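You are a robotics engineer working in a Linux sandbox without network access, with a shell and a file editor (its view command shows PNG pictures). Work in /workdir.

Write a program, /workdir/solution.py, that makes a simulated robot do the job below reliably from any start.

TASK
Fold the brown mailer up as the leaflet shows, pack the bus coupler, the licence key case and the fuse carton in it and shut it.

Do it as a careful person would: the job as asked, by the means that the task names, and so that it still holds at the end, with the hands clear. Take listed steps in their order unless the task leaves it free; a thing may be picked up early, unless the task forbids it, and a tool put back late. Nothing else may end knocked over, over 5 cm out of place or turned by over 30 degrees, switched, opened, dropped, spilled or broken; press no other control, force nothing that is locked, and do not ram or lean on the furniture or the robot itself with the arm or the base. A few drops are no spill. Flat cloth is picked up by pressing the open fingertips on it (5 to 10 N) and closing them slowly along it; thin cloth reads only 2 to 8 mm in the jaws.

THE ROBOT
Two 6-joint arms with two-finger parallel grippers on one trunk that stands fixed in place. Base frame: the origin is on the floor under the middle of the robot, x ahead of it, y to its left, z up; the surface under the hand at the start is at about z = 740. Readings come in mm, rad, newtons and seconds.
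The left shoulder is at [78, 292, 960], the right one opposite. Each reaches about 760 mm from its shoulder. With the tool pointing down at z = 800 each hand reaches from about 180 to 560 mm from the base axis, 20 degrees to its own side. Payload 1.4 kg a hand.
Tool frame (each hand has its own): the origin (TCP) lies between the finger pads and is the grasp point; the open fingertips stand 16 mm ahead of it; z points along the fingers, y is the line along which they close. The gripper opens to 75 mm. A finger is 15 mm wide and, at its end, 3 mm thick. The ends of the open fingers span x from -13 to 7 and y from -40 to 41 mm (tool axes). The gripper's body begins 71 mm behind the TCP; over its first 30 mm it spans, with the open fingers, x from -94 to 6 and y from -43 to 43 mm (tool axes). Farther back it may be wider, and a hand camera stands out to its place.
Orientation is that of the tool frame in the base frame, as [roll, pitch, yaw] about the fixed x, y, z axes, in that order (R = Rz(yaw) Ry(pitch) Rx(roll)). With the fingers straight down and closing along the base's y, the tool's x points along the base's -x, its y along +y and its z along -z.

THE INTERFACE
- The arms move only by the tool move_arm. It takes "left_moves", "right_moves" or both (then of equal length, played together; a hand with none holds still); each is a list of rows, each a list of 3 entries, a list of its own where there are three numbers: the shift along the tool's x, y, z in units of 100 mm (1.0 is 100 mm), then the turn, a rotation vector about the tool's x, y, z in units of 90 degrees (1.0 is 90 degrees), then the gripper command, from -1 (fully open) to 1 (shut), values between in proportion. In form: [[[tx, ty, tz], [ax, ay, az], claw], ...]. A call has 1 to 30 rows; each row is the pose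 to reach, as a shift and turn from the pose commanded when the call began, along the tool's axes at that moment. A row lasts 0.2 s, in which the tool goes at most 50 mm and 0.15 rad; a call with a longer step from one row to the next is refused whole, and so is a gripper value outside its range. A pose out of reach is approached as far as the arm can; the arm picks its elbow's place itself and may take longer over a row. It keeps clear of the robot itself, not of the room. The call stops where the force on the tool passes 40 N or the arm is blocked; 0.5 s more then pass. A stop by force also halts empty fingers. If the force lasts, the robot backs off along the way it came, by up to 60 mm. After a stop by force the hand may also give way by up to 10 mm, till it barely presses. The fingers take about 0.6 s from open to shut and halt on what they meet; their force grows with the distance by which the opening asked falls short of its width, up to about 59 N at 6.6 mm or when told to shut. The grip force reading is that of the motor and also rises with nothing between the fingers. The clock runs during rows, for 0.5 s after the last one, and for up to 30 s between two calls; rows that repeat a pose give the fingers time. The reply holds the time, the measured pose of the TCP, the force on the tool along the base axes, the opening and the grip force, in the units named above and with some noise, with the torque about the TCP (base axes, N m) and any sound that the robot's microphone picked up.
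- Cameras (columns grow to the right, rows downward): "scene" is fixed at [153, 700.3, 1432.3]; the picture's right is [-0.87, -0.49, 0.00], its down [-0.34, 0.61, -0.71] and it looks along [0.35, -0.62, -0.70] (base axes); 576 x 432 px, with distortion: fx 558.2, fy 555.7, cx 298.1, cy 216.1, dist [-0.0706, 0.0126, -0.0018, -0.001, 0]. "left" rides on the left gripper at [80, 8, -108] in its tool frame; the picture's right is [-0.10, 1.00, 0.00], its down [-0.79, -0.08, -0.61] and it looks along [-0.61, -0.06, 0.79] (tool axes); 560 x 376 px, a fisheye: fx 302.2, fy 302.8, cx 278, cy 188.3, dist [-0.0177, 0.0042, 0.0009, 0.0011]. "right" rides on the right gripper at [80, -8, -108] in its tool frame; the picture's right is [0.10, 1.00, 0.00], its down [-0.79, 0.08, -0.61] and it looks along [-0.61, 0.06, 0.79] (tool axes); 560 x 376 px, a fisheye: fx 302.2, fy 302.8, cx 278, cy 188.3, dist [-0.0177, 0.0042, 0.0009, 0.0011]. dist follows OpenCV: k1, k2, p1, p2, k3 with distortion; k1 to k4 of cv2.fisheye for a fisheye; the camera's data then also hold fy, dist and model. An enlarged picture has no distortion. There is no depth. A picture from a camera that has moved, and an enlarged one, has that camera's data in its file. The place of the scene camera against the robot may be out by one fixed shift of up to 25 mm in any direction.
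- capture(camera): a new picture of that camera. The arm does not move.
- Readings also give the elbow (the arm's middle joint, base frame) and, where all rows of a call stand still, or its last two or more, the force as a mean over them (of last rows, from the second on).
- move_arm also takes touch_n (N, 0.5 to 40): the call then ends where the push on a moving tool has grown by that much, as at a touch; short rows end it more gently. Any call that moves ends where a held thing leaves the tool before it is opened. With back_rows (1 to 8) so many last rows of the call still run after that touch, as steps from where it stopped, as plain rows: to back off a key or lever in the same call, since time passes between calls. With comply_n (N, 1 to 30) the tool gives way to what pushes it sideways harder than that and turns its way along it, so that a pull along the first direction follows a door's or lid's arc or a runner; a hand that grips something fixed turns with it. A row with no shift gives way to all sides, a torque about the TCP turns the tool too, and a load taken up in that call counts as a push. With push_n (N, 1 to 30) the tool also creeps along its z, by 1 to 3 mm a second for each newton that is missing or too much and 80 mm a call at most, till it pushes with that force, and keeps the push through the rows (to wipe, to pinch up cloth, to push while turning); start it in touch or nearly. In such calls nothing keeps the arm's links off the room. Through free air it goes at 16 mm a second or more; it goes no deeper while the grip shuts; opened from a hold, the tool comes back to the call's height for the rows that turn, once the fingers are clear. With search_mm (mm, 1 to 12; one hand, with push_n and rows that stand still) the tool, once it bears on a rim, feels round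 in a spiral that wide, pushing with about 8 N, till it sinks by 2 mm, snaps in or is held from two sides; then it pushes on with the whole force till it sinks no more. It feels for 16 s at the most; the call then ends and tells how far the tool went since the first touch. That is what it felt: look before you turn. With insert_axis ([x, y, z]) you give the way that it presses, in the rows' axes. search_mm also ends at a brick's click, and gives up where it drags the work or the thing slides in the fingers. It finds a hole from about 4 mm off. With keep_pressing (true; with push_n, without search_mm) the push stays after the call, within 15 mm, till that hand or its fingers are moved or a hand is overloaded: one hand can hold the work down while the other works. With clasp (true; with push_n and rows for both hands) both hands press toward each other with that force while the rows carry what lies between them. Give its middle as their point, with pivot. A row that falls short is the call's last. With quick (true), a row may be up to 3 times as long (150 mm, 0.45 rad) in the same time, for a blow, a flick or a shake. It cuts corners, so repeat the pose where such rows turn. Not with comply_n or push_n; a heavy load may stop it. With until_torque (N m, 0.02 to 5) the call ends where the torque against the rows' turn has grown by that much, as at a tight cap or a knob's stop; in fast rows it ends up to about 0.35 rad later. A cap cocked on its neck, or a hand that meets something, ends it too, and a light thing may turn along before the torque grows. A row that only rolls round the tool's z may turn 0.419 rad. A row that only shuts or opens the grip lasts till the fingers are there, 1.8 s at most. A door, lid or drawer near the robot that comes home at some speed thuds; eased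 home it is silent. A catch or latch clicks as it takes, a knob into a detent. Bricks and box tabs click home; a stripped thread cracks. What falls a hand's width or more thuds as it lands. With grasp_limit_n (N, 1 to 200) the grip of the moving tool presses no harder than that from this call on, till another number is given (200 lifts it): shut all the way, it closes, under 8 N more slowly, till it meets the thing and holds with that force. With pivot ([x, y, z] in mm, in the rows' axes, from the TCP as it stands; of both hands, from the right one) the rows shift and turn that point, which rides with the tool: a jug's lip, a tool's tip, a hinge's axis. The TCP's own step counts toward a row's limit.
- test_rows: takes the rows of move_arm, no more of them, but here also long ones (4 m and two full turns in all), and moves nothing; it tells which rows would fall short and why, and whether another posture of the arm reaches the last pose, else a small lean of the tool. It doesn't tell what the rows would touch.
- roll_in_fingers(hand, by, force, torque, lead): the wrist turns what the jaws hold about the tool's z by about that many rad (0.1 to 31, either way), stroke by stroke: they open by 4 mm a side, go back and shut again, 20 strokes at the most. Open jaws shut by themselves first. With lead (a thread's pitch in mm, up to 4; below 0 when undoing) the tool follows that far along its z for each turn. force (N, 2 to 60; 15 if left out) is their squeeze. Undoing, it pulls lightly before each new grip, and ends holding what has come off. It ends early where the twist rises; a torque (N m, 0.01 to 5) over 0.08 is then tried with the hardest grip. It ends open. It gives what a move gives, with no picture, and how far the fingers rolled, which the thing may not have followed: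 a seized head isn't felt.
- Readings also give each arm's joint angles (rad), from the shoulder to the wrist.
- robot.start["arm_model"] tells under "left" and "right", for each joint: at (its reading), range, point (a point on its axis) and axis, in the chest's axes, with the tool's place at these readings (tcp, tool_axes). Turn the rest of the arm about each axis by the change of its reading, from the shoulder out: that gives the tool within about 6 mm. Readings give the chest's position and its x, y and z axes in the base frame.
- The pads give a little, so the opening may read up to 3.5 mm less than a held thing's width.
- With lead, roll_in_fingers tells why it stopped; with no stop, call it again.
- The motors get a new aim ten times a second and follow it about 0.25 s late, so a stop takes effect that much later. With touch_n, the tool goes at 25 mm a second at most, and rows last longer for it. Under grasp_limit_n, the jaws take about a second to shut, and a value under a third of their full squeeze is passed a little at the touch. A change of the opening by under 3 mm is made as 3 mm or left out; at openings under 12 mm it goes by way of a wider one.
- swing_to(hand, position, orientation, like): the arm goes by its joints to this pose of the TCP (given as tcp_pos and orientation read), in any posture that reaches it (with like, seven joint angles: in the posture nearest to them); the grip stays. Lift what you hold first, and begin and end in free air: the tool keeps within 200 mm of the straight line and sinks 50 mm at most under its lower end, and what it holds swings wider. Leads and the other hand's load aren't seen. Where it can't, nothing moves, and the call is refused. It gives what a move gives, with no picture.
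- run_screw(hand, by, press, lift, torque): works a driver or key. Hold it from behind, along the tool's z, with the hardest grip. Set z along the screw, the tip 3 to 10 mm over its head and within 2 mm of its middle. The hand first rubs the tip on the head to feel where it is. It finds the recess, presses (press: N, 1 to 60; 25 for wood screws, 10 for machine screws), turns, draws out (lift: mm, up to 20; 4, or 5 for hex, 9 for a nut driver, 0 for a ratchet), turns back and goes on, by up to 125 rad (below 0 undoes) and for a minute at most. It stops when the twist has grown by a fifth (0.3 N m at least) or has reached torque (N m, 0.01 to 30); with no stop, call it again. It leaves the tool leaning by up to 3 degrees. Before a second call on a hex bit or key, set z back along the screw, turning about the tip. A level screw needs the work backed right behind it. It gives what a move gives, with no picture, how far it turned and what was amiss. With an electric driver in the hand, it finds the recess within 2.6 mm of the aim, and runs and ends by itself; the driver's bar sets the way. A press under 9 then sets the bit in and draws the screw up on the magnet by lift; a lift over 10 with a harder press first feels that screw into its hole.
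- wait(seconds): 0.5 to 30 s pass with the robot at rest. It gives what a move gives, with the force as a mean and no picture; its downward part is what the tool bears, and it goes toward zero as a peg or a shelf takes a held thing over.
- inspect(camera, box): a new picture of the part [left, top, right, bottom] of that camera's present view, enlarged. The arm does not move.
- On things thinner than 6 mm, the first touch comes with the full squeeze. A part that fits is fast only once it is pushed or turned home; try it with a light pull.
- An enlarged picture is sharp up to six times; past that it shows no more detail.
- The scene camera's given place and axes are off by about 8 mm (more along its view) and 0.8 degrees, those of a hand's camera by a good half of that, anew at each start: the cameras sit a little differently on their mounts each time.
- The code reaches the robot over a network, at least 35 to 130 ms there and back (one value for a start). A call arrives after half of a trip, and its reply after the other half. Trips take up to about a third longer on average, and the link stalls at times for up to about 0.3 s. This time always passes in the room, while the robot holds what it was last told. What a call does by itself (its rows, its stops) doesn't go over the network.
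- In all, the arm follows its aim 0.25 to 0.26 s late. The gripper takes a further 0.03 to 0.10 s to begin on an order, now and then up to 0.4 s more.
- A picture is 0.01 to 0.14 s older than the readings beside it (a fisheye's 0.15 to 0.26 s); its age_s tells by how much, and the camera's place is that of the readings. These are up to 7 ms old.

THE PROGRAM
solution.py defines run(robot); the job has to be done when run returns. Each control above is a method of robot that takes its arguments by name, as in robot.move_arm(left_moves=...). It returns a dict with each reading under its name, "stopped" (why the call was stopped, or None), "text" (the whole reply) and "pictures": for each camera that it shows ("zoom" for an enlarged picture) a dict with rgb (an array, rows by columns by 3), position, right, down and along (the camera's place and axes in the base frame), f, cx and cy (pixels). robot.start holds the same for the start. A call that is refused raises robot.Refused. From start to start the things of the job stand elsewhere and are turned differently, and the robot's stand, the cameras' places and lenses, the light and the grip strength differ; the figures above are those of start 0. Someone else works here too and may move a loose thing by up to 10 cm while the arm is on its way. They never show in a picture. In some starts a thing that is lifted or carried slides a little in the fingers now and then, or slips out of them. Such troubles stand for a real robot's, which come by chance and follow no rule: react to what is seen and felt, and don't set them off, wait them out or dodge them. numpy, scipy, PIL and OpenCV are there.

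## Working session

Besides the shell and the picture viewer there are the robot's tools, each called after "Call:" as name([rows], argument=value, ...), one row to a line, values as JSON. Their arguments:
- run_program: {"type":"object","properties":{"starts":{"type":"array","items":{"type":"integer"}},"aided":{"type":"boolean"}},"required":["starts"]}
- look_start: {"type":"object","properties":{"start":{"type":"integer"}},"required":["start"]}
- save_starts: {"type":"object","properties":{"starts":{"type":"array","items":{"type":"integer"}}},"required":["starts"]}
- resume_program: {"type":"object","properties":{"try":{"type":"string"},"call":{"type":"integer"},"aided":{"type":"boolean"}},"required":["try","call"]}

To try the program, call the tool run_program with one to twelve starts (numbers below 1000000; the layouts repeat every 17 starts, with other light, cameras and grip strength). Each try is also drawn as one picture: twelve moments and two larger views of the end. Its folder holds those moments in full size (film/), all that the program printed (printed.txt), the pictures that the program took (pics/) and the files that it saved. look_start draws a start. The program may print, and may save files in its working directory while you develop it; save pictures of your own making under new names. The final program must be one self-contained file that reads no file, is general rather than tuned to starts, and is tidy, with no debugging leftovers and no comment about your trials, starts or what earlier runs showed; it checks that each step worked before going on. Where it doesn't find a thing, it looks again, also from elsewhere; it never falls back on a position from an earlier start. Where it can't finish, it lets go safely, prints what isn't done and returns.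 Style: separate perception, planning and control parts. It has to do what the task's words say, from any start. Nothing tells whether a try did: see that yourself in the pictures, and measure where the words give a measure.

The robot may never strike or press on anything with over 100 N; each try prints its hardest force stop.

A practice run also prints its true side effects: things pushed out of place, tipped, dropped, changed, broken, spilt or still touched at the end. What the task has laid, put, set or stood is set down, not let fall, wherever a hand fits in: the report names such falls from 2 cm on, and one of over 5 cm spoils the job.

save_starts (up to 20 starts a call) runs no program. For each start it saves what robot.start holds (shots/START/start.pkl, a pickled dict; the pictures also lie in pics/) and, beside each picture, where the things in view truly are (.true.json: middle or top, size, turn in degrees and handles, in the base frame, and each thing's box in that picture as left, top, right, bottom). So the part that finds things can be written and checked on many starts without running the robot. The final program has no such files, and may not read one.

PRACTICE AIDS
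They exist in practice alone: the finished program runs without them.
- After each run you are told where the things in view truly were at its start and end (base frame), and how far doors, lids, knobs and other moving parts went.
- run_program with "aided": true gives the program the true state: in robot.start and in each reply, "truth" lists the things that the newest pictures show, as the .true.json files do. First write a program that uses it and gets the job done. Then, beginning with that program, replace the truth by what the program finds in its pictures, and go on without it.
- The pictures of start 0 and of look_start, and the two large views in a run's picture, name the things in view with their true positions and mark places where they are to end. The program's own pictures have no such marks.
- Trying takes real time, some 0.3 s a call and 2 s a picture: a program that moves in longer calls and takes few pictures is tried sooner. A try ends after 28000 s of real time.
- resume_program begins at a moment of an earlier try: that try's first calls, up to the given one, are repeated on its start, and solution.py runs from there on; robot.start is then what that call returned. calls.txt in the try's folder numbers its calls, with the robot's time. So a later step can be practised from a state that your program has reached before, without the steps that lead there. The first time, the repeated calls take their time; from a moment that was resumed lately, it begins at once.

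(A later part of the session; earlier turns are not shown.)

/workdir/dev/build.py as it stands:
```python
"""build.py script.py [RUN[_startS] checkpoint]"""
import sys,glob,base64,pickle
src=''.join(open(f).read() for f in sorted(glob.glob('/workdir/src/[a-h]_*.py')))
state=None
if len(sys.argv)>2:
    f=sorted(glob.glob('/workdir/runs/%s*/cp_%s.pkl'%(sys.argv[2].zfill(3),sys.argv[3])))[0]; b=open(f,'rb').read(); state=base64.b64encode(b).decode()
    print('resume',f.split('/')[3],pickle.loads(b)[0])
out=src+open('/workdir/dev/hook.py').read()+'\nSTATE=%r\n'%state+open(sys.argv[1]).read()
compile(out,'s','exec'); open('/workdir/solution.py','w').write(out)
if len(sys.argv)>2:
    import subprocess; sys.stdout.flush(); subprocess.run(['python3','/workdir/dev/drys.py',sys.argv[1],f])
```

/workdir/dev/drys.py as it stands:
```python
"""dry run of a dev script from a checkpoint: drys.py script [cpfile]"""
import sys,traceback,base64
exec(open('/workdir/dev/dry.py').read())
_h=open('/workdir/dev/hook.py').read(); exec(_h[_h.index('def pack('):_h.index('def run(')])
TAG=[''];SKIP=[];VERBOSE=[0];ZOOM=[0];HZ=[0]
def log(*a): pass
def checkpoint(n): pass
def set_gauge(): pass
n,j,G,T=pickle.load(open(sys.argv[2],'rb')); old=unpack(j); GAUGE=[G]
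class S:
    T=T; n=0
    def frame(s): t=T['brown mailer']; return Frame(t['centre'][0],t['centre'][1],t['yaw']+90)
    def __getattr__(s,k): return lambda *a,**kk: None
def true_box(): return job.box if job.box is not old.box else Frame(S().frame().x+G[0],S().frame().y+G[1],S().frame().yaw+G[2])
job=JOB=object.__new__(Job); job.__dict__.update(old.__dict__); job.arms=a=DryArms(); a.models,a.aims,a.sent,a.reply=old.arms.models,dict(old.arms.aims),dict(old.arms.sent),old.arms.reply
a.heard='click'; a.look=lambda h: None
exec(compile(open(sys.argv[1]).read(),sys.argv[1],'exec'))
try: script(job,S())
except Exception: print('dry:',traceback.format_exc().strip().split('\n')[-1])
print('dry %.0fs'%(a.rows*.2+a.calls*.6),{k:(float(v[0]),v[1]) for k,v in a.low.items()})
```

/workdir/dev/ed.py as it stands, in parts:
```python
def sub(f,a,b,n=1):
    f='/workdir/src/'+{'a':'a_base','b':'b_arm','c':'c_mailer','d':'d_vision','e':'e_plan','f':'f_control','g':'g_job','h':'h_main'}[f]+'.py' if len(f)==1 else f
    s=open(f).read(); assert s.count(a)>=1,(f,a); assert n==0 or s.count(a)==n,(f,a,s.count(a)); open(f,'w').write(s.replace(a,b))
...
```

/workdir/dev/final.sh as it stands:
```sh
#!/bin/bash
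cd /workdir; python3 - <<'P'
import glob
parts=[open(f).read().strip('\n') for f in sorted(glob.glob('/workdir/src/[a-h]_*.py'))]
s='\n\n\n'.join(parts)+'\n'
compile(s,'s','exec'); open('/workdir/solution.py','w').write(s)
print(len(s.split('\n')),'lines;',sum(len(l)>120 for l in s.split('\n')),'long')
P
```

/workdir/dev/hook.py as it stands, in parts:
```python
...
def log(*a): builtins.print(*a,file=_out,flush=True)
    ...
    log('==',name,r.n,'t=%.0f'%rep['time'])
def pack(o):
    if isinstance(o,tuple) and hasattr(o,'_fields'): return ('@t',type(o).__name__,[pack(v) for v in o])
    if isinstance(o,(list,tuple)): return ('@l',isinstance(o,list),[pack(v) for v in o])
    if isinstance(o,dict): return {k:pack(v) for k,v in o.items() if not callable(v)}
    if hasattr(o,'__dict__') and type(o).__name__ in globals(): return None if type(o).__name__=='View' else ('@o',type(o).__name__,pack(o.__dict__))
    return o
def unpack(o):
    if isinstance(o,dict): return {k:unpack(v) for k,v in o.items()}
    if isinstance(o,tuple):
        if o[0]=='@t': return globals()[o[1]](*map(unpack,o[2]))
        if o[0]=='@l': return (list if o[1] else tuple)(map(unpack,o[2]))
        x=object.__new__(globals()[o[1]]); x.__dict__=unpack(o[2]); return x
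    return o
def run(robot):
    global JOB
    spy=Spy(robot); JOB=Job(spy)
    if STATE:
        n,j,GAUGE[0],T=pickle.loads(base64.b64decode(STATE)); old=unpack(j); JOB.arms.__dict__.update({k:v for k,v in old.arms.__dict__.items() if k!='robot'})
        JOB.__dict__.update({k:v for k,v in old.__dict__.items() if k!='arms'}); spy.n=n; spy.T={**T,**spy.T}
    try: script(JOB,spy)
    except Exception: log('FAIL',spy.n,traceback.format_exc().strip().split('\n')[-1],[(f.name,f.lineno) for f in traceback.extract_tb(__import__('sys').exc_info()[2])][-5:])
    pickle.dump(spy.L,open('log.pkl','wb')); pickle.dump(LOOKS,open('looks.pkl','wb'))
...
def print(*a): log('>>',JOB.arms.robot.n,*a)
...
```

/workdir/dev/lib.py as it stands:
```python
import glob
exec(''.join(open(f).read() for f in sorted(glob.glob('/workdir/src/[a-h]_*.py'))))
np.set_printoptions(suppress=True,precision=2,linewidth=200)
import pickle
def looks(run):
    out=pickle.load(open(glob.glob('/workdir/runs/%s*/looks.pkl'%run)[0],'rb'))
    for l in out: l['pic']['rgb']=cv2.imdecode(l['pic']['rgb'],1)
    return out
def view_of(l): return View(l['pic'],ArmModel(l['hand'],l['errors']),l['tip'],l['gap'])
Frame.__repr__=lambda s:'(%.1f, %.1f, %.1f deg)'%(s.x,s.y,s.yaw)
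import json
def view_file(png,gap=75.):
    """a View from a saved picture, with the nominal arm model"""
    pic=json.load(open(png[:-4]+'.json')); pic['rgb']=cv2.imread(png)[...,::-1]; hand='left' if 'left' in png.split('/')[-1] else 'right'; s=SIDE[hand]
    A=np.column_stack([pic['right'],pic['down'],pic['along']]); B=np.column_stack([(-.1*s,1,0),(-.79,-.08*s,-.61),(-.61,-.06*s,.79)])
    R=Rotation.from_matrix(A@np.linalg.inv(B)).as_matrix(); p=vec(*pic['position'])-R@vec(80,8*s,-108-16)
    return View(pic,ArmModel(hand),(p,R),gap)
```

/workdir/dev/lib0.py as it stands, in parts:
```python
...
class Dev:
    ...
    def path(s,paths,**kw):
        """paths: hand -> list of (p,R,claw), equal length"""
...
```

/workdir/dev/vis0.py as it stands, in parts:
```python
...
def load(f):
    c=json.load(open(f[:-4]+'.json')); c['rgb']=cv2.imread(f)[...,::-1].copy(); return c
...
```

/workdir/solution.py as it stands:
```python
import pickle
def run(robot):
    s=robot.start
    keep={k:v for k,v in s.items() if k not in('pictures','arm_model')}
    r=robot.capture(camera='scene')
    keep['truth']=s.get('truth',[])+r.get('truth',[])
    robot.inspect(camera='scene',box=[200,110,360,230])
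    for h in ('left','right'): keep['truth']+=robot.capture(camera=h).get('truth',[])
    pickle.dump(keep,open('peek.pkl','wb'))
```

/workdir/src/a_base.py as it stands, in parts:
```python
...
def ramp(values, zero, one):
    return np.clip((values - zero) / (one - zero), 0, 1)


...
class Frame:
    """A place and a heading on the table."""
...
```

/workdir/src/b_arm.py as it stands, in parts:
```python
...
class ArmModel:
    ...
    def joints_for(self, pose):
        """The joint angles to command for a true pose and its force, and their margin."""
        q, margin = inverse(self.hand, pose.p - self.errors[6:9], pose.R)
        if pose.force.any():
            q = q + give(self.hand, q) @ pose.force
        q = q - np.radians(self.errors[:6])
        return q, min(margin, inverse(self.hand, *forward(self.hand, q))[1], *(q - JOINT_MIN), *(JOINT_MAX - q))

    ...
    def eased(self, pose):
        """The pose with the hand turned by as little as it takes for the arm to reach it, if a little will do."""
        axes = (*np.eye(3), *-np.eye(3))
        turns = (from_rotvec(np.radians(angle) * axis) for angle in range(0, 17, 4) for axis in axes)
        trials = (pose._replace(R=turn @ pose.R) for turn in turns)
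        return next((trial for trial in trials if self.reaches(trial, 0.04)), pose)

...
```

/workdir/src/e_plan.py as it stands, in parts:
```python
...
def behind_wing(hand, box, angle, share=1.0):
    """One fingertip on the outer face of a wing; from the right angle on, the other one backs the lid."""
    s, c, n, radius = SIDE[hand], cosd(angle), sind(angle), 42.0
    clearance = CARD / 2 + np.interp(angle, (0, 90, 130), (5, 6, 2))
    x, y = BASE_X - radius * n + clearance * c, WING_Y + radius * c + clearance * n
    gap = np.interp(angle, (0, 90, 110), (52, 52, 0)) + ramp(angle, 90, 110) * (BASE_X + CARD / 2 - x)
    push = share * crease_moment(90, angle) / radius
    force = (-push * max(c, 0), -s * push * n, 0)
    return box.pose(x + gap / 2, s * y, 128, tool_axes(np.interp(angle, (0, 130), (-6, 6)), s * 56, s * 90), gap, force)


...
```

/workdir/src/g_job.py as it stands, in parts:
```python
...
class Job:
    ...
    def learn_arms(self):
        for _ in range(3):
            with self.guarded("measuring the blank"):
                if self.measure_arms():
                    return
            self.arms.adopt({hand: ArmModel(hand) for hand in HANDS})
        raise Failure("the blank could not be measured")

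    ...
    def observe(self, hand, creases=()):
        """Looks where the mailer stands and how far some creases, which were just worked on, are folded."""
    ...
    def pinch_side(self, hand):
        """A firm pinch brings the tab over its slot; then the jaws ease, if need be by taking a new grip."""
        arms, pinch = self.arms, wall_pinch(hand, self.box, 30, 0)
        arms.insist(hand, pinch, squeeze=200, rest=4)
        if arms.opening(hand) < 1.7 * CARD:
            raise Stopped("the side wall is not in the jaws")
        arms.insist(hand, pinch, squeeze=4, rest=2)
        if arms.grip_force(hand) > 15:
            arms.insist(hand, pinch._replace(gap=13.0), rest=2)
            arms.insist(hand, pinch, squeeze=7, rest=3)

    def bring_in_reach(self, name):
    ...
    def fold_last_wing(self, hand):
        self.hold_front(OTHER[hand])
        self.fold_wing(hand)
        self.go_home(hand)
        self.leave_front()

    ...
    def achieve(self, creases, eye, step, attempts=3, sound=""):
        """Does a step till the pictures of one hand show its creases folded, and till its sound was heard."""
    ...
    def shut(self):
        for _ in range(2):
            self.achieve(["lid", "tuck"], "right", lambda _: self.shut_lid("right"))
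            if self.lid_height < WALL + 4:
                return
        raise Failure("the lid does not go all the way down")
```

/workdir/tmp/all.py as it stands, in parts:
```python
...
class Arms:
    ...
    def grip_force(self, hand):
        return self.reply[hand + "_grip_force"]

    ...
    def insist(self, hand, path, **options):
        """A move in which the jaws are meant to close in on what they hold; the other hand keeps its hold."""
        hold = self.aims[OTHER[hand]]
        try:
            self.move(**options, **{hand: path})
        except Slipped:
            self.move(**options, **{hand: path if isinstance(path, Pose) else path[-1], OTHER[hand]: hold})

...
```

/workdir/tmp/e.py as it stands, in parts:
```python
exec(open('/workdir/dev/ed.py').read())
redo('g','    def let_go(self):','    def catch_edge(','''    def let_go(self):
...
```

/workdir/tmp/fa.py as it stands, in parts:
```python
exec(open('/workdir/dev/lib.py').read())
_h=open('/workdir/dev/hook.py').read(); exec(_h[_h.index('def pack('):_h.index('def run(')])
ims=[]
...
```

View /workdir/tmp/a.png

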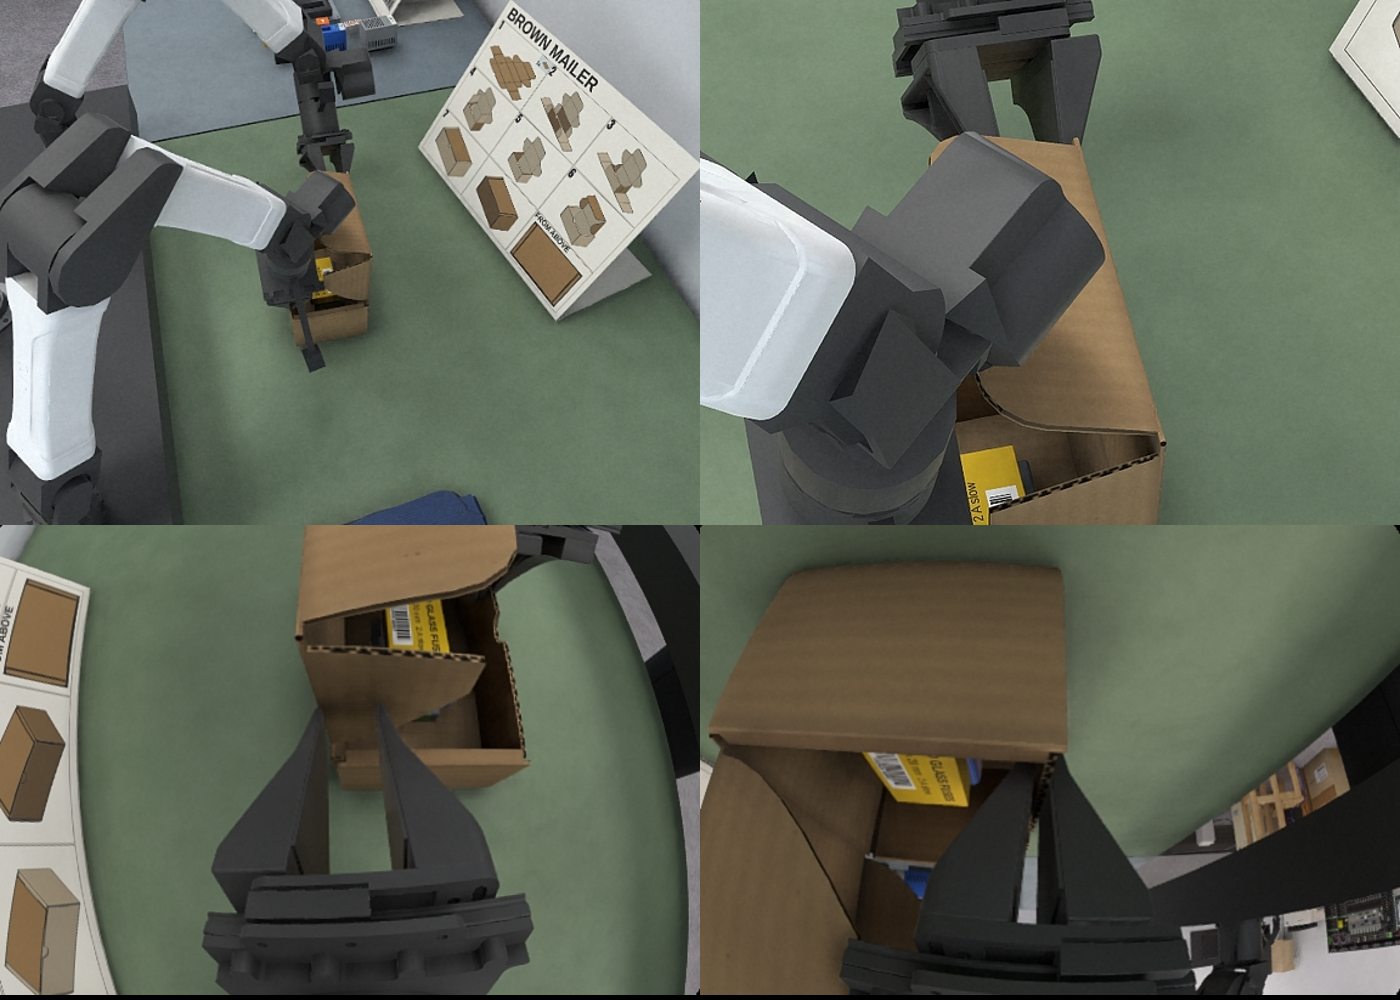

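```bash
cd /workdir; python3 - <<'E'
def calls(d):
    L=[l.split() for l in open('runs/%s/calls.txt'%d)]
    t=[float(l[1]) for l in L]
    return [(int(l[0]),l[3][0],round(b-a,1)) for l,a,b in zip(L,[0]+t,t)]
for d in ('099_start149','100_start149','099_start136','100_start136'):
    c=calls(d)
    print(d); print(' '.join(('[%d]'%n if n%20==0 else '')+('c' if k=='c' else 'W' if k=='w' else '%.1f'%t) for n,k,t in c[205:330]))
E
grep '==' runs/100_start149/out.txt runs/100_start136/out.txt
```

```text
099_start149
c 2.5 3.8 1.6 2.0 3.2 3.2 2.0 1.9 2.0 3.4 1.7 4.9 W [220]3.4 1.2 1.5 1.6 4.6 W 3.1 1.1 2.7 3.8 c 2.0 c 1.6 c 2.5 5.1 1.7 5.3 2.2 [240]3.6 c 2.0 c 1.7 c 2.4 3.6 3.6 1.1 1.4 3.8 4.8 c 6.7 0.8 1.6 1.2 5.2 1.4 [260]2.6 1.4 1.6 2.9 3.8 c 2.0 c 1.6 c 2.4 3.4 1.6 2.0 3.2 3.2 2.0 1.8 2.0 2.3 [280]3.7 1.0 1.4 3.6 4.5 c 6.7 1.4 1.6 1.2 1.2 2.1 5.5 1.2 2.2 1.5 1.4 1.6 2.4 3.8 [300]c 2.0 c 1.6 c 2.5 3.3 1.6 2.0 3.3 3.0 c 2.0 c 1.0 1.0 1.0 c 3.2 1.8 [320]1.2 2.6 1.6 1.6 1.6 1.7 2.4 1.6 c 2.0 c
100_start149
c 2.5 3.9 1.6 2.1 3.2 3.2 2.0 1.8 2.0 3.4 1.7 4.8 W [220]3.3 1.2 1.4 1.6 4.7 W 3.0 1.2 2.6 3.8 c 2.1 c 1.6 c 2.5 5.0 1.6 5.2 2.3 [240]3.6 c 2.0 c 1.7 c 2.4 3.2 3.6 1.0 1.4 3.6 4.9 c 6.7 0.8 1.6 1.2 5.2 1.6 [260]2.6 1.4 1.6 2.6 3.9 c 2.1 c 1.7 c 2.4 3.7 1.6 2.1 3.1 3.2 2.1 1.8 2.0 2.2 [280]3.6 1.2 1.4 3.6 4.5 c 6.8 1.4 1.6 1.2 5.4 1.4 2.6 1.4 1.6 2.5 3.8 c 2.0 c [300]1.7 c 2.5 4.4 1.5 2.0 3.2 3.1 c 2.1 c 1.1 1.0 1.0 c 1.4 1.4 1.4 2.2 2.6 [320]3.8 c 2.1 c 1.6 c 2.5 4.6 c c 2.0
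099_start136
1.7 c 2.5 4.1 1.7 2.0 3.5 3.2 2.0 1.7 2.0 3.5 1.6 4.9 [220]W 3.3 1.2 1.5 1.6 4.7 W 3.1 1.2 2.7 3.8 c 2.0 c 1.7 c 2.4 4.7 1.8 5.3 [240]2.2 3.7 c 2.1 c 1.7 c 2.5 3.3 3.7 1.1 1.4 3.7 4.4 c 6.7 1.2 1.7 1.2 1.4 [260]1.7 5.2 0.9 2.1 0.8 1.5 1.6 2.5 3.8 c 2.1 c 1.7 c 2.5 3.4 1.7 2.0 3.4 3.2 [280]2.1 1.9 2.0 2.3 3.6 1.0 1.3 3.6 4.3 c 6.7 1.4 1.7 1.2 5.5 1.4 2.6 1.5 1.4 2.5 [300]3.8 c 2.1 c 1.7 c 2.5 3.2 1.6 2.1 3.2 3.5 c 2.2 c 1.2 1.1 1.0 c 3.7 [320]1.8 2.3 2.6 1.6 1.9 1.6 1.6 2.5 1.4 c 2.0
100_start136
1.7 c 2.5 3.9 1.6 2.1 3.2 3.2 2.1 1.6 2.1 3.4 1.6 4.9 [220]W 3.3 1.4 1.5 1.6 4.7 W 3.1 1.2 2.7 3.8 c 2.1 c 1.6 c 2.5 5.4 1.6 5.3 [240]2.2 3.6 c 2.0 c 1.6 c 2.4 3.2 3.6 1.1 1.4 3.7 4.4 c 6.7 1.2 1.6 1.3 5.2 [260]1.5 2.6 1.4 1.7 2.5 3.8 c 2.1 c 1.6 c 2.4 4.7 1.6 2.0 3.3 3.2 2.1 1.8 2.1 [280]2.2 3.8 1.0 1.2 3.7 4.2 c 6.8 1.4 1.7 1.2 5.5 1.4 2.8 1.5 1.4 2.5 3.8 c 2.1 [300]c 1.7 c 2.6 3.9 1.6 2.1 3.3 3.5 c 2.4 c 1.1 1.0 1.1 c 3.7 1.8 2.1 2.7 [320]1.6 1.9 1.6 1.7 2.4 1.5 c 2.1 c 1.7 c
runs/100_start149/out.txt:== make_room 127 t=250
runs/100_start149/out.txt:== raise_ends 187 t=406
runs/100_start149/out.txt:== turn_in_ears 235 t=531
runs/100_start149/out.txt:== roll_sides 302 t=681
runs/100_start149/out.txt:== pack_things 408 t=841
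runs/100_start149/out.txt:== fold_flaps 470 t=978
runs/100_start149/out.txt:== shut 505 t=1041
runs/100_start136/out.txt:== make_room 104 t=203
runs/100_start136/out.txt:== raise_ends 188 t=427
runs/100_start136/out.txt:== turn_in_ears 236 t=555
runs/100_start136/out.txt:== roll_sides 303 t=707
runs/100_start136/out.txt:== pack_things 379 t=829
runs/100_start136/out.txt:== fold_flaps 440 t=966
runs/100_start136/out.txt:== shut 489 t=1059
```

```bash
cd /workdir; python3 - <<'E'
import pickle,glob,numpy as np
np.set_printoptions(precision=0,suppress=True)
for d in sorted(glob.glob('runs/09[2-6]_*')+glob.glob('runs/100_*')+glob.glob('runs/08[1-6]_*')):
    try: L=pickle.load(open(d+'/log.pkl','rb'))
    except Exception as e: continue
    for i,(n,r) in enumerate(L):
        if 'click' in r['text']:
            rs=[x for _,x in L[i-3:i+3]]
            h=min(('left','right'),key=lambda h:r[h+'_tcp_pos'][2]*0-r[h+'_tcp_pos'][0])
            print(d[5:],n,h[0],' '.join('%.0f(z%.0f g%.0f/%.0f)%s'%(np.linalg.norm(x[h+'_force']),x[h+'_tcp_pos'][2]-740,x[h+'_gripper_width'],x[h+'_grip_force'],'*' if x is r else '!' if x['stopped'] and 'force' in x['stopped'] else '') for x in rs),'| holder %.0f'%max(np.linalg.norm(x[('left' if h=='right' else 'right')+'_force']) for x in rs))
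E
```

```text
081_start17 245 l 4(z47 g29/1) 2(z48 g8/59) 2(z48 g9/8) 18(z34 g10/6)* 19(z34 g12/1) 2(z44 g12/0) | holder 15
081_start17 276 r 2(z41 g29/1) 3(z43 g8/59) 2(z43 g9/7) 18(z29 g10/5)* 18(z29 g12/0) 3(z39 g12/0) | holder 15
081_start18 241 l 2(z41 g29/1) 3(z43 g9/50) 1(z43 g9/6) 20(z31 g10/4)* 21(z30 g13/1) 2(z37 g13/0) | holder 17
081_start18 272 r 5(z43 g29/1) 1(z44 g8/50) 2(z44 g9/6) 18(z30 g10/3)* 17(z30 g14/0) 2(z39 g14/0) | holder 14
081_start19 255 l 2(z44 g28/1) 3(z45 g8/58) 2(z45 g9/7) 19(z33 g9/5)* 20(z32 g13/1) 1(z43 g13/0) | holder 16
081_start19 286 r 3(z41 g29/2) 3(z43 g8/58) 1(z43 g9/7) 17(z31 g10/6)* 19(z31 g13/0) 1(z38 g13/0) | holder 15
081_start20 255 l 3(z34 g29/1) 2(z35 g8/57) 2(z35 g9/7) 20(z23 g10/6)* 20(z23 g12/0) 1(z30 g12/0) | holder 15
081_start20 286 r 3(z48 g28/2) 3(z49 g8/57) 1(z49 g9/7) 17(z34 g10/6)* 19(z34 g14/0) 2(z44 g14/0) | holder 15
081_start21 257 l 2(z39 g29/1) 2(z40 g9/58) 2(z40 g9/8) 18(z27 g10/5)* 19(z27 g12/0) 6(z36 g12/1) | holder 15
081_start21 288 r 2(z47 g29/1) 2(z48 g9/44) 2(z48 g9/7) 17(z34 g9/5)* 18(z34 g14/0) 4(z44 g14/0) | holder 15
081_start22 255 l 3(z38 g29/1) 2(z39 g9/54) 2(z39 g9/6) 20(z26 g10/4)* 20(z26 g12/1) 3(z33 g12/0) | holder 16
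081_start22 286 r 2(z41 g29/1) 4(z42 g9/50) 3(z42 g9/6) 17(z28 g10/5)* 18(z28 g13/0) 2(z38 g13/0) | holder 15
081_start23 265 l 2(z33 g29/1) 2(z34 g9/52) 2(z34 g9/6) 22(z23 g10/5)* 22(z23 g14/1) 0(z32 g13/0) | holder 17
081_start23 296 r 2(z34 g29/1) 2(z35 g8/53) 3(z35 g9/6) 19(z24 g10/5)* 20(z24 g14/0) 3(z31 g14/0) | holder 17
081_start26 231 l 3(z37 g29/1) 2(z38 g9/56) 2(z38 g9/7) 19(z25 g10/6)* 20(z25 g13/1) 2(z34 g13/0) | holder 15
081_start26 262 r 2(z50 g29/1) 3(z51 g8/58) 2(z51 g9/7) 17(z37 g9/5)* 19(z36 g13/1) 4(z47 g13/0) | holder 15
081_start27 253 l 2(z48 g29/1) 2(z49 g9/54) 2(z49 g9/7) 20(z38 g10/6)* 22(z38 g13/0) 3(z44 g13/0) | holder 15
081_start27 284 r 1(z47 g29/1) 2(z48 g8/54) 3(z48 g9/6) 17(z33 g9/5)* 18(z33 g13/0) 3(z44 g13/0) | holder 15
081_start31 221 l 3(z40 g29/1) 2(z41 g8/56) 1(z41 g9/6) 20(z27 g10/5)* 19(z27 g12/0) 4(z37 g12/0) | holder 14
081_start31 292 r 3(z46 g29/0) 2(z47 g8/56) 3(z47 g9/7) 18(z34 g10/6)* 20(z33 g14/0) 1(z41 g14/0) | holder 15
081_start32 233 l 4(z34 g29/1) 2(z35 g8/55) 1(z35 g9/7) 17(z21 g9/5)* 18(z21 g13/0) 1(z32 g13/1) | holder 15
081_start32 265 r 2(z45 g9/38) 2(z45 g9/38) 27(z39 g9/39) 21(z29 g13/0)* 2(z38 g13/0) 1(z38 g30/0) | holder 16
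081_start33 245 l 2(z48 g29/1) 3(z50 g8/54) 3(z50 g9/6) 20(z36 g10/5)* 21(z35 g14/0) 2(z45 g14/0) | holder 15
081_start33 276 r 3(z42 g29/0) 2(z44 g8/56) 2(z44 g9/6) 18(z30 g10/5)* 19(z30 g12/0) 2(z40 g12/0) | holder 15
083_start31 210 l 2(z41 g8/36) 3(z41 g8/37) 28(z34 g9/37) 21(z27 g13/0)* 3(z35 g13/0) 2(z36 g30/0) | holder 15
083_start31 240 r 2(z45 g27/1) 1(z46 g8/56) 1(z46 g9/7) 18(z35 g10/5)* 16(z34 g13/0) 1(z43 g13/0) | holder 16
084_start34 221 l 2(z47 g27/1) 3(z48 g8/59) 0(z48 g9/7) 16(z34 g9/6)* 18(z34 g13/0) 2(z44 g14/1) | holder 15
084_start34 252 r 2(z41 g29/1) 3(z43 g8/58) 2(z43 g9/8) 19(z29 g9/5)* 19(z29 g14/1) 1(z38 g14/0) | holder 14
084_start35 265 l 2(z44 g29/1) 4(z44 g9/50) 3(z44 g9/6) 19(z32 g10/4)* 19(z31 g13/0) 3(z39 g13/0) | holder 15
084_start35 297 r 2(z45 g9/33) 3(z45 g9/33) 29(z37 g9/33) 20(z29 g13/0)* 2(z38 g13/0) 1(z40 g30/0) | holder 14
084_start36 282 l 2(z45 g29/1) 3(z46 g8/58) 4(z46 g9/7) 19(z33 g10/6)* 20(z32 g14/0) 2(z43 g14/0) | holder 15
084_start37 243 l 3(z33 g29/1) 2(z34 g8/58) 2(z34 g9/7) 20(z23 g10/6)* 21(z23 g13/0) 1(z31 g13/0) | holder 16
084_start37 274 r 5(z46 g29/0) 3(z48 g8/57) 3(z48 g9/7) 18(z34 g9/6)* 19(z34 g14/1) 2(z44 g14/0) | holder 16
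084_start38 266 l 5(z38 g30/1) 3(z38 g9/56) 1(z38 g9/6) 18(z27 g10/6)* 19(z27 g14/1) 1(z36 g14/0) | holder 14
084_start38 297 r 2(z46 g29/1) 2(z48 g8/58) 1(z48 g9/7) 18(z34 g10/6)* 20(z33 g12/0) 2(z43 g12/0) | holder 16
084_start39 292 l 1(z33 g13/0) 1(z33 g9/54) 1(z33 g10/6) 24(z23 g10/8)* 25(z23 g10/7) 24(z23 g14/0) | holder 17
084_start39 324 r 2(z40 g29/0) 2(z41 g8/54) 3(z41 g9/6) 18(z28 g10/5)* 19(z28 g13/0) 3(z35 g13/0) | holder 17
084_start40 256 l 2(z34 g29/1) 5(z35 g9/53) 3(z35 g9/6) 20(z23 g10/4)* 20(z23 g13/1) 1(z31 g13/0) | holder 15
084_start40 287 r 4(z35 g29/2) 2(z36 g8/53) 2(z36 g9/6) 20(z24 g9/4)* 19(z24 g14/1) 3(z33 g14/0) | holder 16
084_start43 243 l 2(z36 g29/1) 3(z37 g8/58) 1(z37 g9/7) 19(z25 g10/6)* 21(z25 g13/0) 2(z32 g13/0) | holder 15
084_start43 274 r 4(z50 g29/1) 3(z52 g8/43) 3(z52 g8/42) 17(z36 g9/6)* 19(z36 g13/0) 2(z46 g13/0) | holder 16
084_start44 241 l 2(z48 g29/1) 4(z49 g9/54) 3(z49 g9/6) 20(z38 g10/4)* 20(z38 g14/0) 1(z48 g14/0) | holder 15
084_start44 272 r 2(z45 g29/1) 2(z47 g8/54) 2(z47 g9/6) 18(z33 g10/5)* 20(z33 g13/0) 4(z42 g13/0) | holder 14
084_start49 257 l 2(z35 g29/1) 2(z36 g8/55) 1(z36 g9/6) 17(z22 g10/6)* 19(z21 g13/0) 2(z29 g13/0) | holder 15
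084_start50 281 l 4(z47 g29/1) 1(z48 g8/56) 3(z48 g9/6) 19(z36 g10/5)* 19(z35 g13/0) 1(z47 g13/1) | holder 14
084_start50 312 r 2(z43 g29/1) 2(z44 g9/41) 2(z44 g9/41) 18(z30 g10/6)* 20(z30 g13/0) 2(z39 g13/0) | holder 15
086_start51 224 l 2(z47 g13/0) 4(z47 g9/26) 27(z41 g9/27) 21(z33 g13/0)* 1(z44 g13/0) 1(z44 g30/0) | holder 16
086_start51 288 r 3(z42 g29/0) 1(z42 g8/56) 0(z42 g9/7) 18(z30 g9/5)* 18(z29 g13/0) 2(z38 g13/1) | holder 15
086_start52 296 l 2(z43 g29/0) 3(z43 g9/46) 3(z43 g10/6) 19(z31 g10/4)* 20(z30 g12/0) 1(z38 g12/0) | holder 16
086_start52 327 r 6(z42 g29/1) 3(z43 g8/50) 3(z43 g9/6) 20(z29 g10/4)* 18(z30 g12/0) 2(z39 g12/0) | holder 16
086_start53 258 l 1(z47 g13/0) 3(z47 g10/5) 20(z35 g9/38) 20(z32 g13/0)* 2(z42 g13/0) 2(z42 g30/0) | holder 14
086_start53 310 r 2(z44 g30/0) 3(z46 g8/58) 3(z45 g9/7) 17(z31 g9/5)* 17(z31 g13/0) 4(z40 g14/0) | holder 14
086_start54 336 l 1(z33 g29/0) 3(z34 g9/55) 2(z34 g9/7) 20(z23 g10/5)* 20(z22 g13/1) 3(z31 g13/0) | holder 15
086_start54 367 r 2(z46 g30/1) 3(z47 g8/57) 4(z47 g9/7) 19(z34 g10/5)* 19(z34 g13/0) 1(z43 g13/0) | holder 15
086_start55 265 l 3(z39 g9/43) 2(z40 g14/0) 2(z40 g9/7) 17(z28 g9/8)* 20(z27 g13/0) 3(z37 g13/0) | holder 15
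086_start55 296 r 3(z46 g29/1) 2(z48 g8/58) 2(z48 g9/7) 18(z34 g9/5)* 19(z34 g13/0) 5(z45 g13/0) | holder 15
086_start56 267 l 2(z37 g29/1) 3(z38 g9/53) 3(z38 g9/6) 21(z26 g10/5)* 21(z26 g14/0) 2(z33 g14/0) | holder 16
086_start56 298 r 4(z42 g29/2) 2(z44 g9/55) 3(z44 g9/6) 18(z28 g10/4)* 19(z28 g13/0) 1(z37 g13/0) | holder 16
086_start57 276 l 1(z34 g29/1) 4(z35 g9/53) 3(z35 g9/6) 20(z23 g10/4)* 20(z23 g13/0) 3(z32 g13/0) | holder 15
086_start57 307 r 5(z36 g29/0) 2(z37 g8/53) 1(z37 g9/6) 20(z24 g10/5)* 21(z24 g13/0) 3(z34 g13/1) | holder 17
086_start60 231 l 4(z36 g29/1) 2(z38 g8/59) 3(z38 g9/7) 17(z26 g10/6)* 21(z25 g14/0) 1(z34 g14/0) | holder 14
086_start60 262 r 2(z51 g29/1) 3(z53 g8/58) 2(z53 g9/7) 15(z37 g9/5)* 17(z37 g13/0) 4(z48 g13/0) | holder 16
086_start61 275 l 2(z49 g29/1) 3(z49 g9/50) 1(z49 g9/6) 18(z39 g10/5)* 19(z38 g14/0) 1(z48 g13/0) | holder 13
086_start61 306 r 2(z47 g29/1) 1(z48 g8/54) 2(z48 g9/6) 16(z33 g10/5)* 18(z33 g13/1) 3(z43 g13/0) | holder 15
086_start65 221 l 5(z40 g29/1) 3(z41 g8/56) 3(z41 g9/7) 18(z27 g9/5)* 19(z27 g14/0) 2(z36 g14/0) | holder 16
086_start65 252 r 1(z45 g29/0) 2(z46 g9/54) 3(z46 g9/6) 19(z34 g10/5)* 20(z34 g14/1) 2(z41 g14/0) | holder 15
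086_start66 233 l 2(z33 g29/1) 2(z34 g8/56) 2(z34 g9/7) 19(z21 g10/5)* 20(z21 g13/0) 2(z30 g13/0) | holder 15
086_start66 300 r 2(z43 g29/0) 1(z43 g8/55) 2(z43 g9/6) 15(z31 g10/5)* 18(z30 g14/1) 2(z41 g13/0) | holder 15
086_start67 283 l 2(z50 g8/37) 2(z51 g13/0) 2(z51 g9/26) 27(z37 g9/28)* 30(z32 g9/27) 29(z32 g9/27) | holder 25
086_start67 376 r 2(z47 g29/1) 4(z48 g8/45) 4(z47 g9/7) 22(z27 g9/4)* 24(z22 g9/5) 24(z22 g9/4) | holder 25
092_start112 258 l 3(z50 g9/28) 2(z51 g13/0) 2(z51 g9/8) 19(z40 g9/8)* 20(z38 g13/0) 4(z48 g13/0) | holder 14
092_start112 289 r 3(z45 g29/1) 2(z46 g8/45) 2(z46 g9/6) 17(z33 g10/4)* 19(z33 g13/0) 2(z43 g13/0) | holder 14
092_start113 234 l 5(z44 g29/1) 2(z46 g9/54) 4(z46 g9/6) 18(z32 g9/5)* 20(z32 g12/1) 4(z42 g12/0) | holder 15
092_start113 265 r 3(z33 g29/2) 1(z35 g9/55) 2(z35 g9/7) 19(z22 g9/5)* 20(z22 g12/0) 5(z31 g12/0) | holder 15
092_start114 257 l 3(z37 g30/1) 3(z38 g8/58) 3(z38 g9/7) 20(z26 g10/6)* 21(z26 g13/0) 2(z34 g12/0) | holder 16
092_start114 288 r 4(z39 g29/1) 2(z40 g8/58) 3(z40 g9/7) 18(z26 g9/6)* 20(z26 g13/0) 2(z36 g13/0) | holder 15
092_start115 281 l 2(z56 g29/1) 3(z56 g9/52) 3(z56 g9/6) 18(z42 g10/4)* 17(z43 g13/1) 2(z52 g13/0) | holder 16
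092_start115 314 r 1(z48 g9/24) 1(z48 g13/1) 2(z48 g9/8) 16(z33 g9/8)* 15(z33 g13/0) 1(z43 g13/0) | holder 14
092_start116 222 l 3(z40 g29/1) 2(z41 g9/54) 3(z41 g9/6) 20(z27 g10/6)* 20(z27 g12/0) 5(z37 g12/0) | holder 15
092_start116 253 r 3(z45 g29/1) 5(z46 g8/55) 2(z46 g9/7) 19(z34 g10/5)* 18(z33 g13/0) 2(z40 g13/1) | holder 16
092_start117 235 l 2(z36 g29/1) 1(z37 g8/55) 2(z37 g9/6) 17(z22 g10/5)* 16(z22 g12/0) 3(z31 g13/0) | holder 15
092_start117 268 r 3(z42 g8/40) 1(z44 g13/0) 1(z44 g10/4) 18(z30 g10/4)* 20(z30 g13/0) 2(z41 g13/0) | holder 16
092_start118 248 l 2(z50 g9/39) 2(z51 g13/0) 1(z51 g10/5) 17(z37 g9/7)* 17(z36 g13/0) 2(z45 g13/0) | holder 15
092_start118 279 r 2(z42 g28/0) 2(z43 g8/56) 4(z43 g9/7) 18(z30 g9/4)* 19(z30 g13/0) 2(z40 g13/0) | holder 16
092_start119 234 l 2(z44 g29/1) 2(z46 g8/58) 2(z46 g9/7) 19(z34 g10/5)* 21(z33 g13/0) 1(z44 g13/0) | holder 15
092_start119 265 r 2(z41 g28/1) 3(z42 g8/45) 2(z42 g9/7) 19(z29 g10/5)* 19(z29 g13/0) 1(z36 g13/0) | holder 16
092_start123 246 l 3(z40 g29/1) 2(z41 g8/58) 1(z41 g9/6) 20(z27 g10/6)* 21(z27 g12/0) 6(z36 g12/0) | holder 14
092_start123 277 r 3(z47 g29/1) 2(z49 g8/58) 2(z49 g9/7) 17(z34 g10/5)* 18(z34 g13/0) 2(z44 g13/0) | holder 16
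092_start125 256 l 2(z33 g29/0) 2(z34 g9/53) 3(z34 g9/6) 20(z24 g10/5)* 21(z23 g12/1) 1(z33 g12/0) | holder 15
096_start125 359 r 2(z39 g29/0) 4(z40 g8/52) 1(z40 g9/6) 17(z24 g9/4)* 19(z24 g13/0) 8(z31 g14/1) | holder 21
100_start136 259 l 2(z47 g29/1) 2(z48 g8/58) 2(z48 g9/7) 18(z34 g9/6)* 17(z34 g13/0) 1(z44 g14/0) | holder 15
100_start136 291 r 2(z42 g29/1) 2(z43 g8/50) 1(z43 g9/7) 18(z29 g10/4)* 19(z29 g12/0) 2(z39 g12/0) | holder 16
100_start149 258 l 2(z55 g29/0) 6(z56 g9/51) 3(z56 g9/6) 18(z43 g10/4)* 20(z42 g13/0) 2(z53 g13/0) | holder 14
100_start149 290 r 2(z46 g29/1) 2(z47 g8/52) 2(z47 g9/6) 18(z32 g9/5)* 17(z32 g13/0) 2(z42 g14/0) | holder 14
```

```bash
cd /workdir; cat dev/ed.py; python3 - <<'E'
import sys; sys.path.insert(0,'dev')
exec(open('dev/ed.py').read())
sub('e','''    """One fingertip on the outer face of a wing; from the right angle on, the other one backs the lid."""''','''    """One fingertip on the outer face of a wing; the other one passes well behind the lid and then backs it."""''')
sub('e','''    gap = np.interp(angle, (0, 90, 110), (52, 52, 0)) + ramp(angle, 90, 110) * (BASE_X + CARD / 2 - x)
''','''    gap = BASE_X + CARD / 2 + np.interp(angle, (0, 90, 110, 135), (57, 28, 22, 0)) - x
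''')
sub('g','''        if arms.grip_force(hand) > 15:
            arms.insist(hand, pinch._replace(gap=13.0), rest=2)
            arms.insist(hand, pinch, squeeze=7, rest=3)
''','''        for _ in range(3):
            if arms.grip_force(hand) > 15:
                arms.insist(hand, pinch._replace(gap=13.0), rest=2)
                arms.insist(hand, pinch, squeeze=7, rest=5)
''')
E
cat > tmp/reach.py <<'E'
exec(open('/workdir/dev/lib.py').read())
_h=open('/workdir/dev/hook.py').read(); exec(_h[_h.index('def pack('):_h.index('def run(')])
worst=[]
for f in sorted(glob.glob('/workdir/runs/*/cp_pack_things.pkl')):
    try: n,j,G,T=pickle.load(open(f,'rb')); J=unpack(j); models=J.arms.models
    except Exception as e: continue
    ms=[]
    for hand in HANDS:
        for dx,dy,dyaw in ((0,0,0),(28,0,10),(28,0,-10),(0,28,10),(0,-28,-10),(0,28,-10),(0,-28,10),(-28,0,10),(-28,0,-10)):
            a=J.route.ahead; box=Frame(a.x+dx,a.y+dy,dyaw)
            for ang in range(0,160,10):
                ms.append((models[hand].joints_for(models[hand].eased(behind_wing(hand,box,ang)))[1],hand,dx,dy,dyaw,ang))
    worst.append((min(ms),f.split('/')[3]))
for w in sorted(worst)[:6]: print(w)
print(len(worst),[round(behind_wing('left',WORLD,a).gap) for a in range(0,160,10)])
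E
python3 tmp/reach.py
```

```text
def sub(f,a,b,n=1):
    f='/workdir/src/'+{'a':'a_base','b':'b_arm','c':'c_mailer','d':'d_vision','e':'e_plan','f':'f_control','g':'g_job','h':'h_main'}[f]+'.py' if len(f)==1 else f
    s=open(f).read(); assert s.count(a)>=1,(f,a); assert n==0 or s.count(a)==n,(f,a,s.count(a)); open(f,'w').write(s.replace(a,b))
def redo(f,start,end,new):
    """replace from start up to (not including) end"""
    f='/workdir/src/'+{'a':'a_base','b':'b_arm','c':'c_mailer','d':'d_vision','e':'e_plan','f':'f_control','g':'g_job','h':'h_main'}[f]+'.py' if len(f)==1 else f
    s=open(f).read(); assert s.count(start)==1,(start,s.count(start)); a=s.index(start); b=s.index(end,a+1) if end else len(s); open(f,'w').write(s[:a]+new+s[b:])
((np.float64(0.04004760644889682), 'left', 0, -28, 10, 50), '086_start51')
((np.float64(0.04008093514566413), 'right', 28, 0, -10, 0), '080_start29')
((np.float64(0.04008712358719313), 'right', -28, 0, -10, 100), '080_start28')
((np.float64(0.0401151473559489), 'right', 28, 0, -10, 130), '081_start32')
((np.float64(0.04013768498717463), 'right', 28, 0, -10, 0), '081_start27')
((np.float64(0.04014477820627382), 'right', 28, 0, -10, 0), '092_start112')
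52 [52, 56, 60, 64, 67, 70, 72, 73, 73, 72, 69, 65, 53, 40, 31, 26]
```

```bash
cd /workdir/dev; cat > s8.py <<'E'
def script(job,spy):
    job.observe('left',['right wing','tuck'])
    fw=Job.fold_wing
    def shifted_wing(self,hand):
        b=self.box; self.box=Frame(b.x-4,b.y,b.yaw); fw(self,hand); self.box=b
    Job.fold_wing=shifted_wing
    job.achieve(["left wing"], "left", lambda _: job.fold_last_wing("left"))
    job.shut(); log('done')
E
python3 build.py s8.py 100_start149 pack_things 2>&1 | cut -c1-200 | tail -5
```

```text
resume 100_start149 408
dry: AttributeError: 'NoneType' object has no attribute 'evidence'
dry 10s {}
```

Call:
resume_program(try="099_start149", call=467, aided=true)

```text
start 149: the program ran to its end; ended at 1086 s after 72 calls; force stops 1, the hardest at 40 N; side effects: none; picture: runs/102_start149/film.png
truly, at the start (base frame, mm): brown mailer middle [463.0, 64.0, 741.0], turned 124.0 degrees; bus coupler middle [301.0, -253.0, 748.0], turned -111.0 degrees; brown mailer inside top [460.0, 62.0, 743.0], turned 124.0 degrees; licence key case middle [500.0, -251.0, 748.0], turned 60.0 degrees; fuse carton middle [461.0, 307.0, 748.0], turned 95.0 degrees; brown mailer right back ear middle [332.0, 105.0, 741.0], turned to 0.0 degrees (shut 90.0, open 0.0); brown mailer right outer wall middle [393.0, 166.0, 741.0], turned to -0.0 degrees (shut 90.0, open 0.0); brown mailer right wall top middle [371.0, 198.0, 741.0], turned to -0.0 degrees (shut 90.0, open 0.0); brown mailer right lid wing middle [263.0, 52.0, 741.0], turned to 0.0 degrees (shut 90.0, open 0.0); brown mailer right inner wall middle [350.0, 230.0, 741.0], turned to -0.0 degrees (shut 90.0, open 0.0); brown mailer left lid wing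 middle [380.0, -118.0, 741.0], turned to 0.0 degrees (shut 90.0, open 0.0); brown mailer tuck flap middle [253.0, -79.0, 741.0], turned to -0.0 degrees (shut 90.0, open 0.0); brown mailer back wall middle [391.0, 15.0, 741.0], turned to -0.0 degrees (shut 90.0, open 0.0); brown mailer lid middle [321.0, -33.0, 741.0], turned to -0.0 degrees (shut 90.0, open 0.0); brown mailer right front ear middle [473.0, 201.0, 741.0], turned to -0.0 degrees (shut 90.0, open 0.0); brown mailer left back ear middle [453.0, -73.0, 741.0], turned to 0.0 degrees (shut 90.0, open 0.0)
truly, at the end (base frame, mm): brown mailer middle [390.0, 4.0, 741.0], turned -87.0 degrees; brown mailer inside top [394.0, 4.0, 743.0], turned -87.0 degrees; licence key case middle [390.0, 5.0, 767.0], turned 94.0 degrees; fuse carton middle [392.0, -5.0, 783.0], turned 92.0 degrees; folded blue t-shirt middle [395.0, -462.0, 771.0], turned -89.0 degrees; folded blue t-shirt middle [398.0, -458.0, 750.0], turned -91.0 degrees; earplugs middle [202.0, -510.0, 762.0], turned -90.0 degrees; brown mailer left wall top middle [386.0, 89.0, 813.0], turned to 90.3 degrees (shut 90.0, open 0.0); brown mailer right wall top middle [394.0, -81.0, 813.0], turned to 90.2 degrees (shut 90.0, open 0.0); brown mailer left outer wall middle [386.0, 93.0, 777.0], turned to 89.6 degrees (shut 90.0, open 0.0); brown mailer left lid wing middle [389.0, 81.0, 784.0], turned to 89.9 degrees (shut 90.0, open 0.0); brown mailer left inner wall middle [386.0, 86.0, 778.0], turned to 89.1 degrees (shut 90.0, open 0.0); brown mailer right outer wall middle [394.0, -84.0, 777.0], turned to 89.6 degrees (shut 90.0, open 0.0); brown mailer right inner wall middle [394.0, -77.0, 778.0], turned to 89.2 degrees (shut 90.0, open 0.0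); brown mailer right lid wing middle [396.0, -73.0, 784.0], turned to 90.2 degrees (shut 90.0, open 0.0); brown mailer right back ear middle [422.0, -80.0, 775.0], turned to 89.5 degrees (shut 90.0, open 0.0)
truly, parts that move: brown mailer right back ear turns from 90 (shut) to 0 (open) degrees: 0 at the start, -22.9 to 144.9 on the way, 89.5 at the end; brown mailer right outer wall turns from 90 (shut) to 0 (open) degrees: -0 at the start, -0 to 90.3 on the way, 89.6 at the end; brown mailer right wall top turns from 90 (shut) to 0 (open) degrees: -0 at the start, -0 to 93.3 on the way, 90.2 at the end; brown mailer right lid wing turns from 90 (shut) to 0 (open) degrees: 0 at the start, 0 to 154.6 on the way, 90.2 at the end; brown mailer right inner wall turns from 90 (shut) to 0 (open) degrees: -0 at the start, -0 to 111.4 on the way, 89.2 at the end; brown mailer left lid wing turns from 90 (shut) to 0 (open) degrees: 0 at the start, 0 to 153.4 on the way, 89.9 at the end; brown mailer tuck flap turns from 90 (shut) to 0 (open) degrees: -0 at the start, -0 to 123.9 on the way, 88 at the end; brown mailer back wall turns from 90 (shut) to 0 (open) degrees: -0 at the start, -0 to 144.9 on the way, 91 at the end
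```

```bash
cd /workdir; cat runs/102_start149/out.txt | cut -c1-160; grep -n "57, 28, 22, 0" src/e_plan.py | cut -c1-140; grep -n -A4 "squeeze=4, rest=2" src/g_job.py; dev/final.sh; cp solution.py bak/solution_103.py; cp -r src bak/src_103; grep -c "STATE" solution.py
```

```text
obs 415 l 370,-3,-3 e-2,-0,-0 B89/88 F87/87 L2/1 rw92/91 T72/73
obs 427 l 379,2,1 e-0,0,-1 B90/88 F92/91 L-2/0
obs 445 l 379,3,2 e0,0,1 B90/88 F91/91 L-1/0 lw92/90
obs 480 r 373,3,2 e-2,0,-1 B92/91 F90/89 L86/92 T93/88
done
299:    gap = BASE_X + CARD / 2 + np.interp(angle, (0, 90, 110, 135), (57, 28, 22, 0)) - x
506:        arms.insist(hand, pinch, squeeze=4, rest=2)
507-        for _ in range(3):
508-            if arms.grip_force(hand) > 15:
509-                arms.insist(hand, pinch._replace(gap=13.0), rest=2)
510-                arms.insist(hand, pinch, squeeze=7, rest=5)
2045 lines; 0 long
0
```

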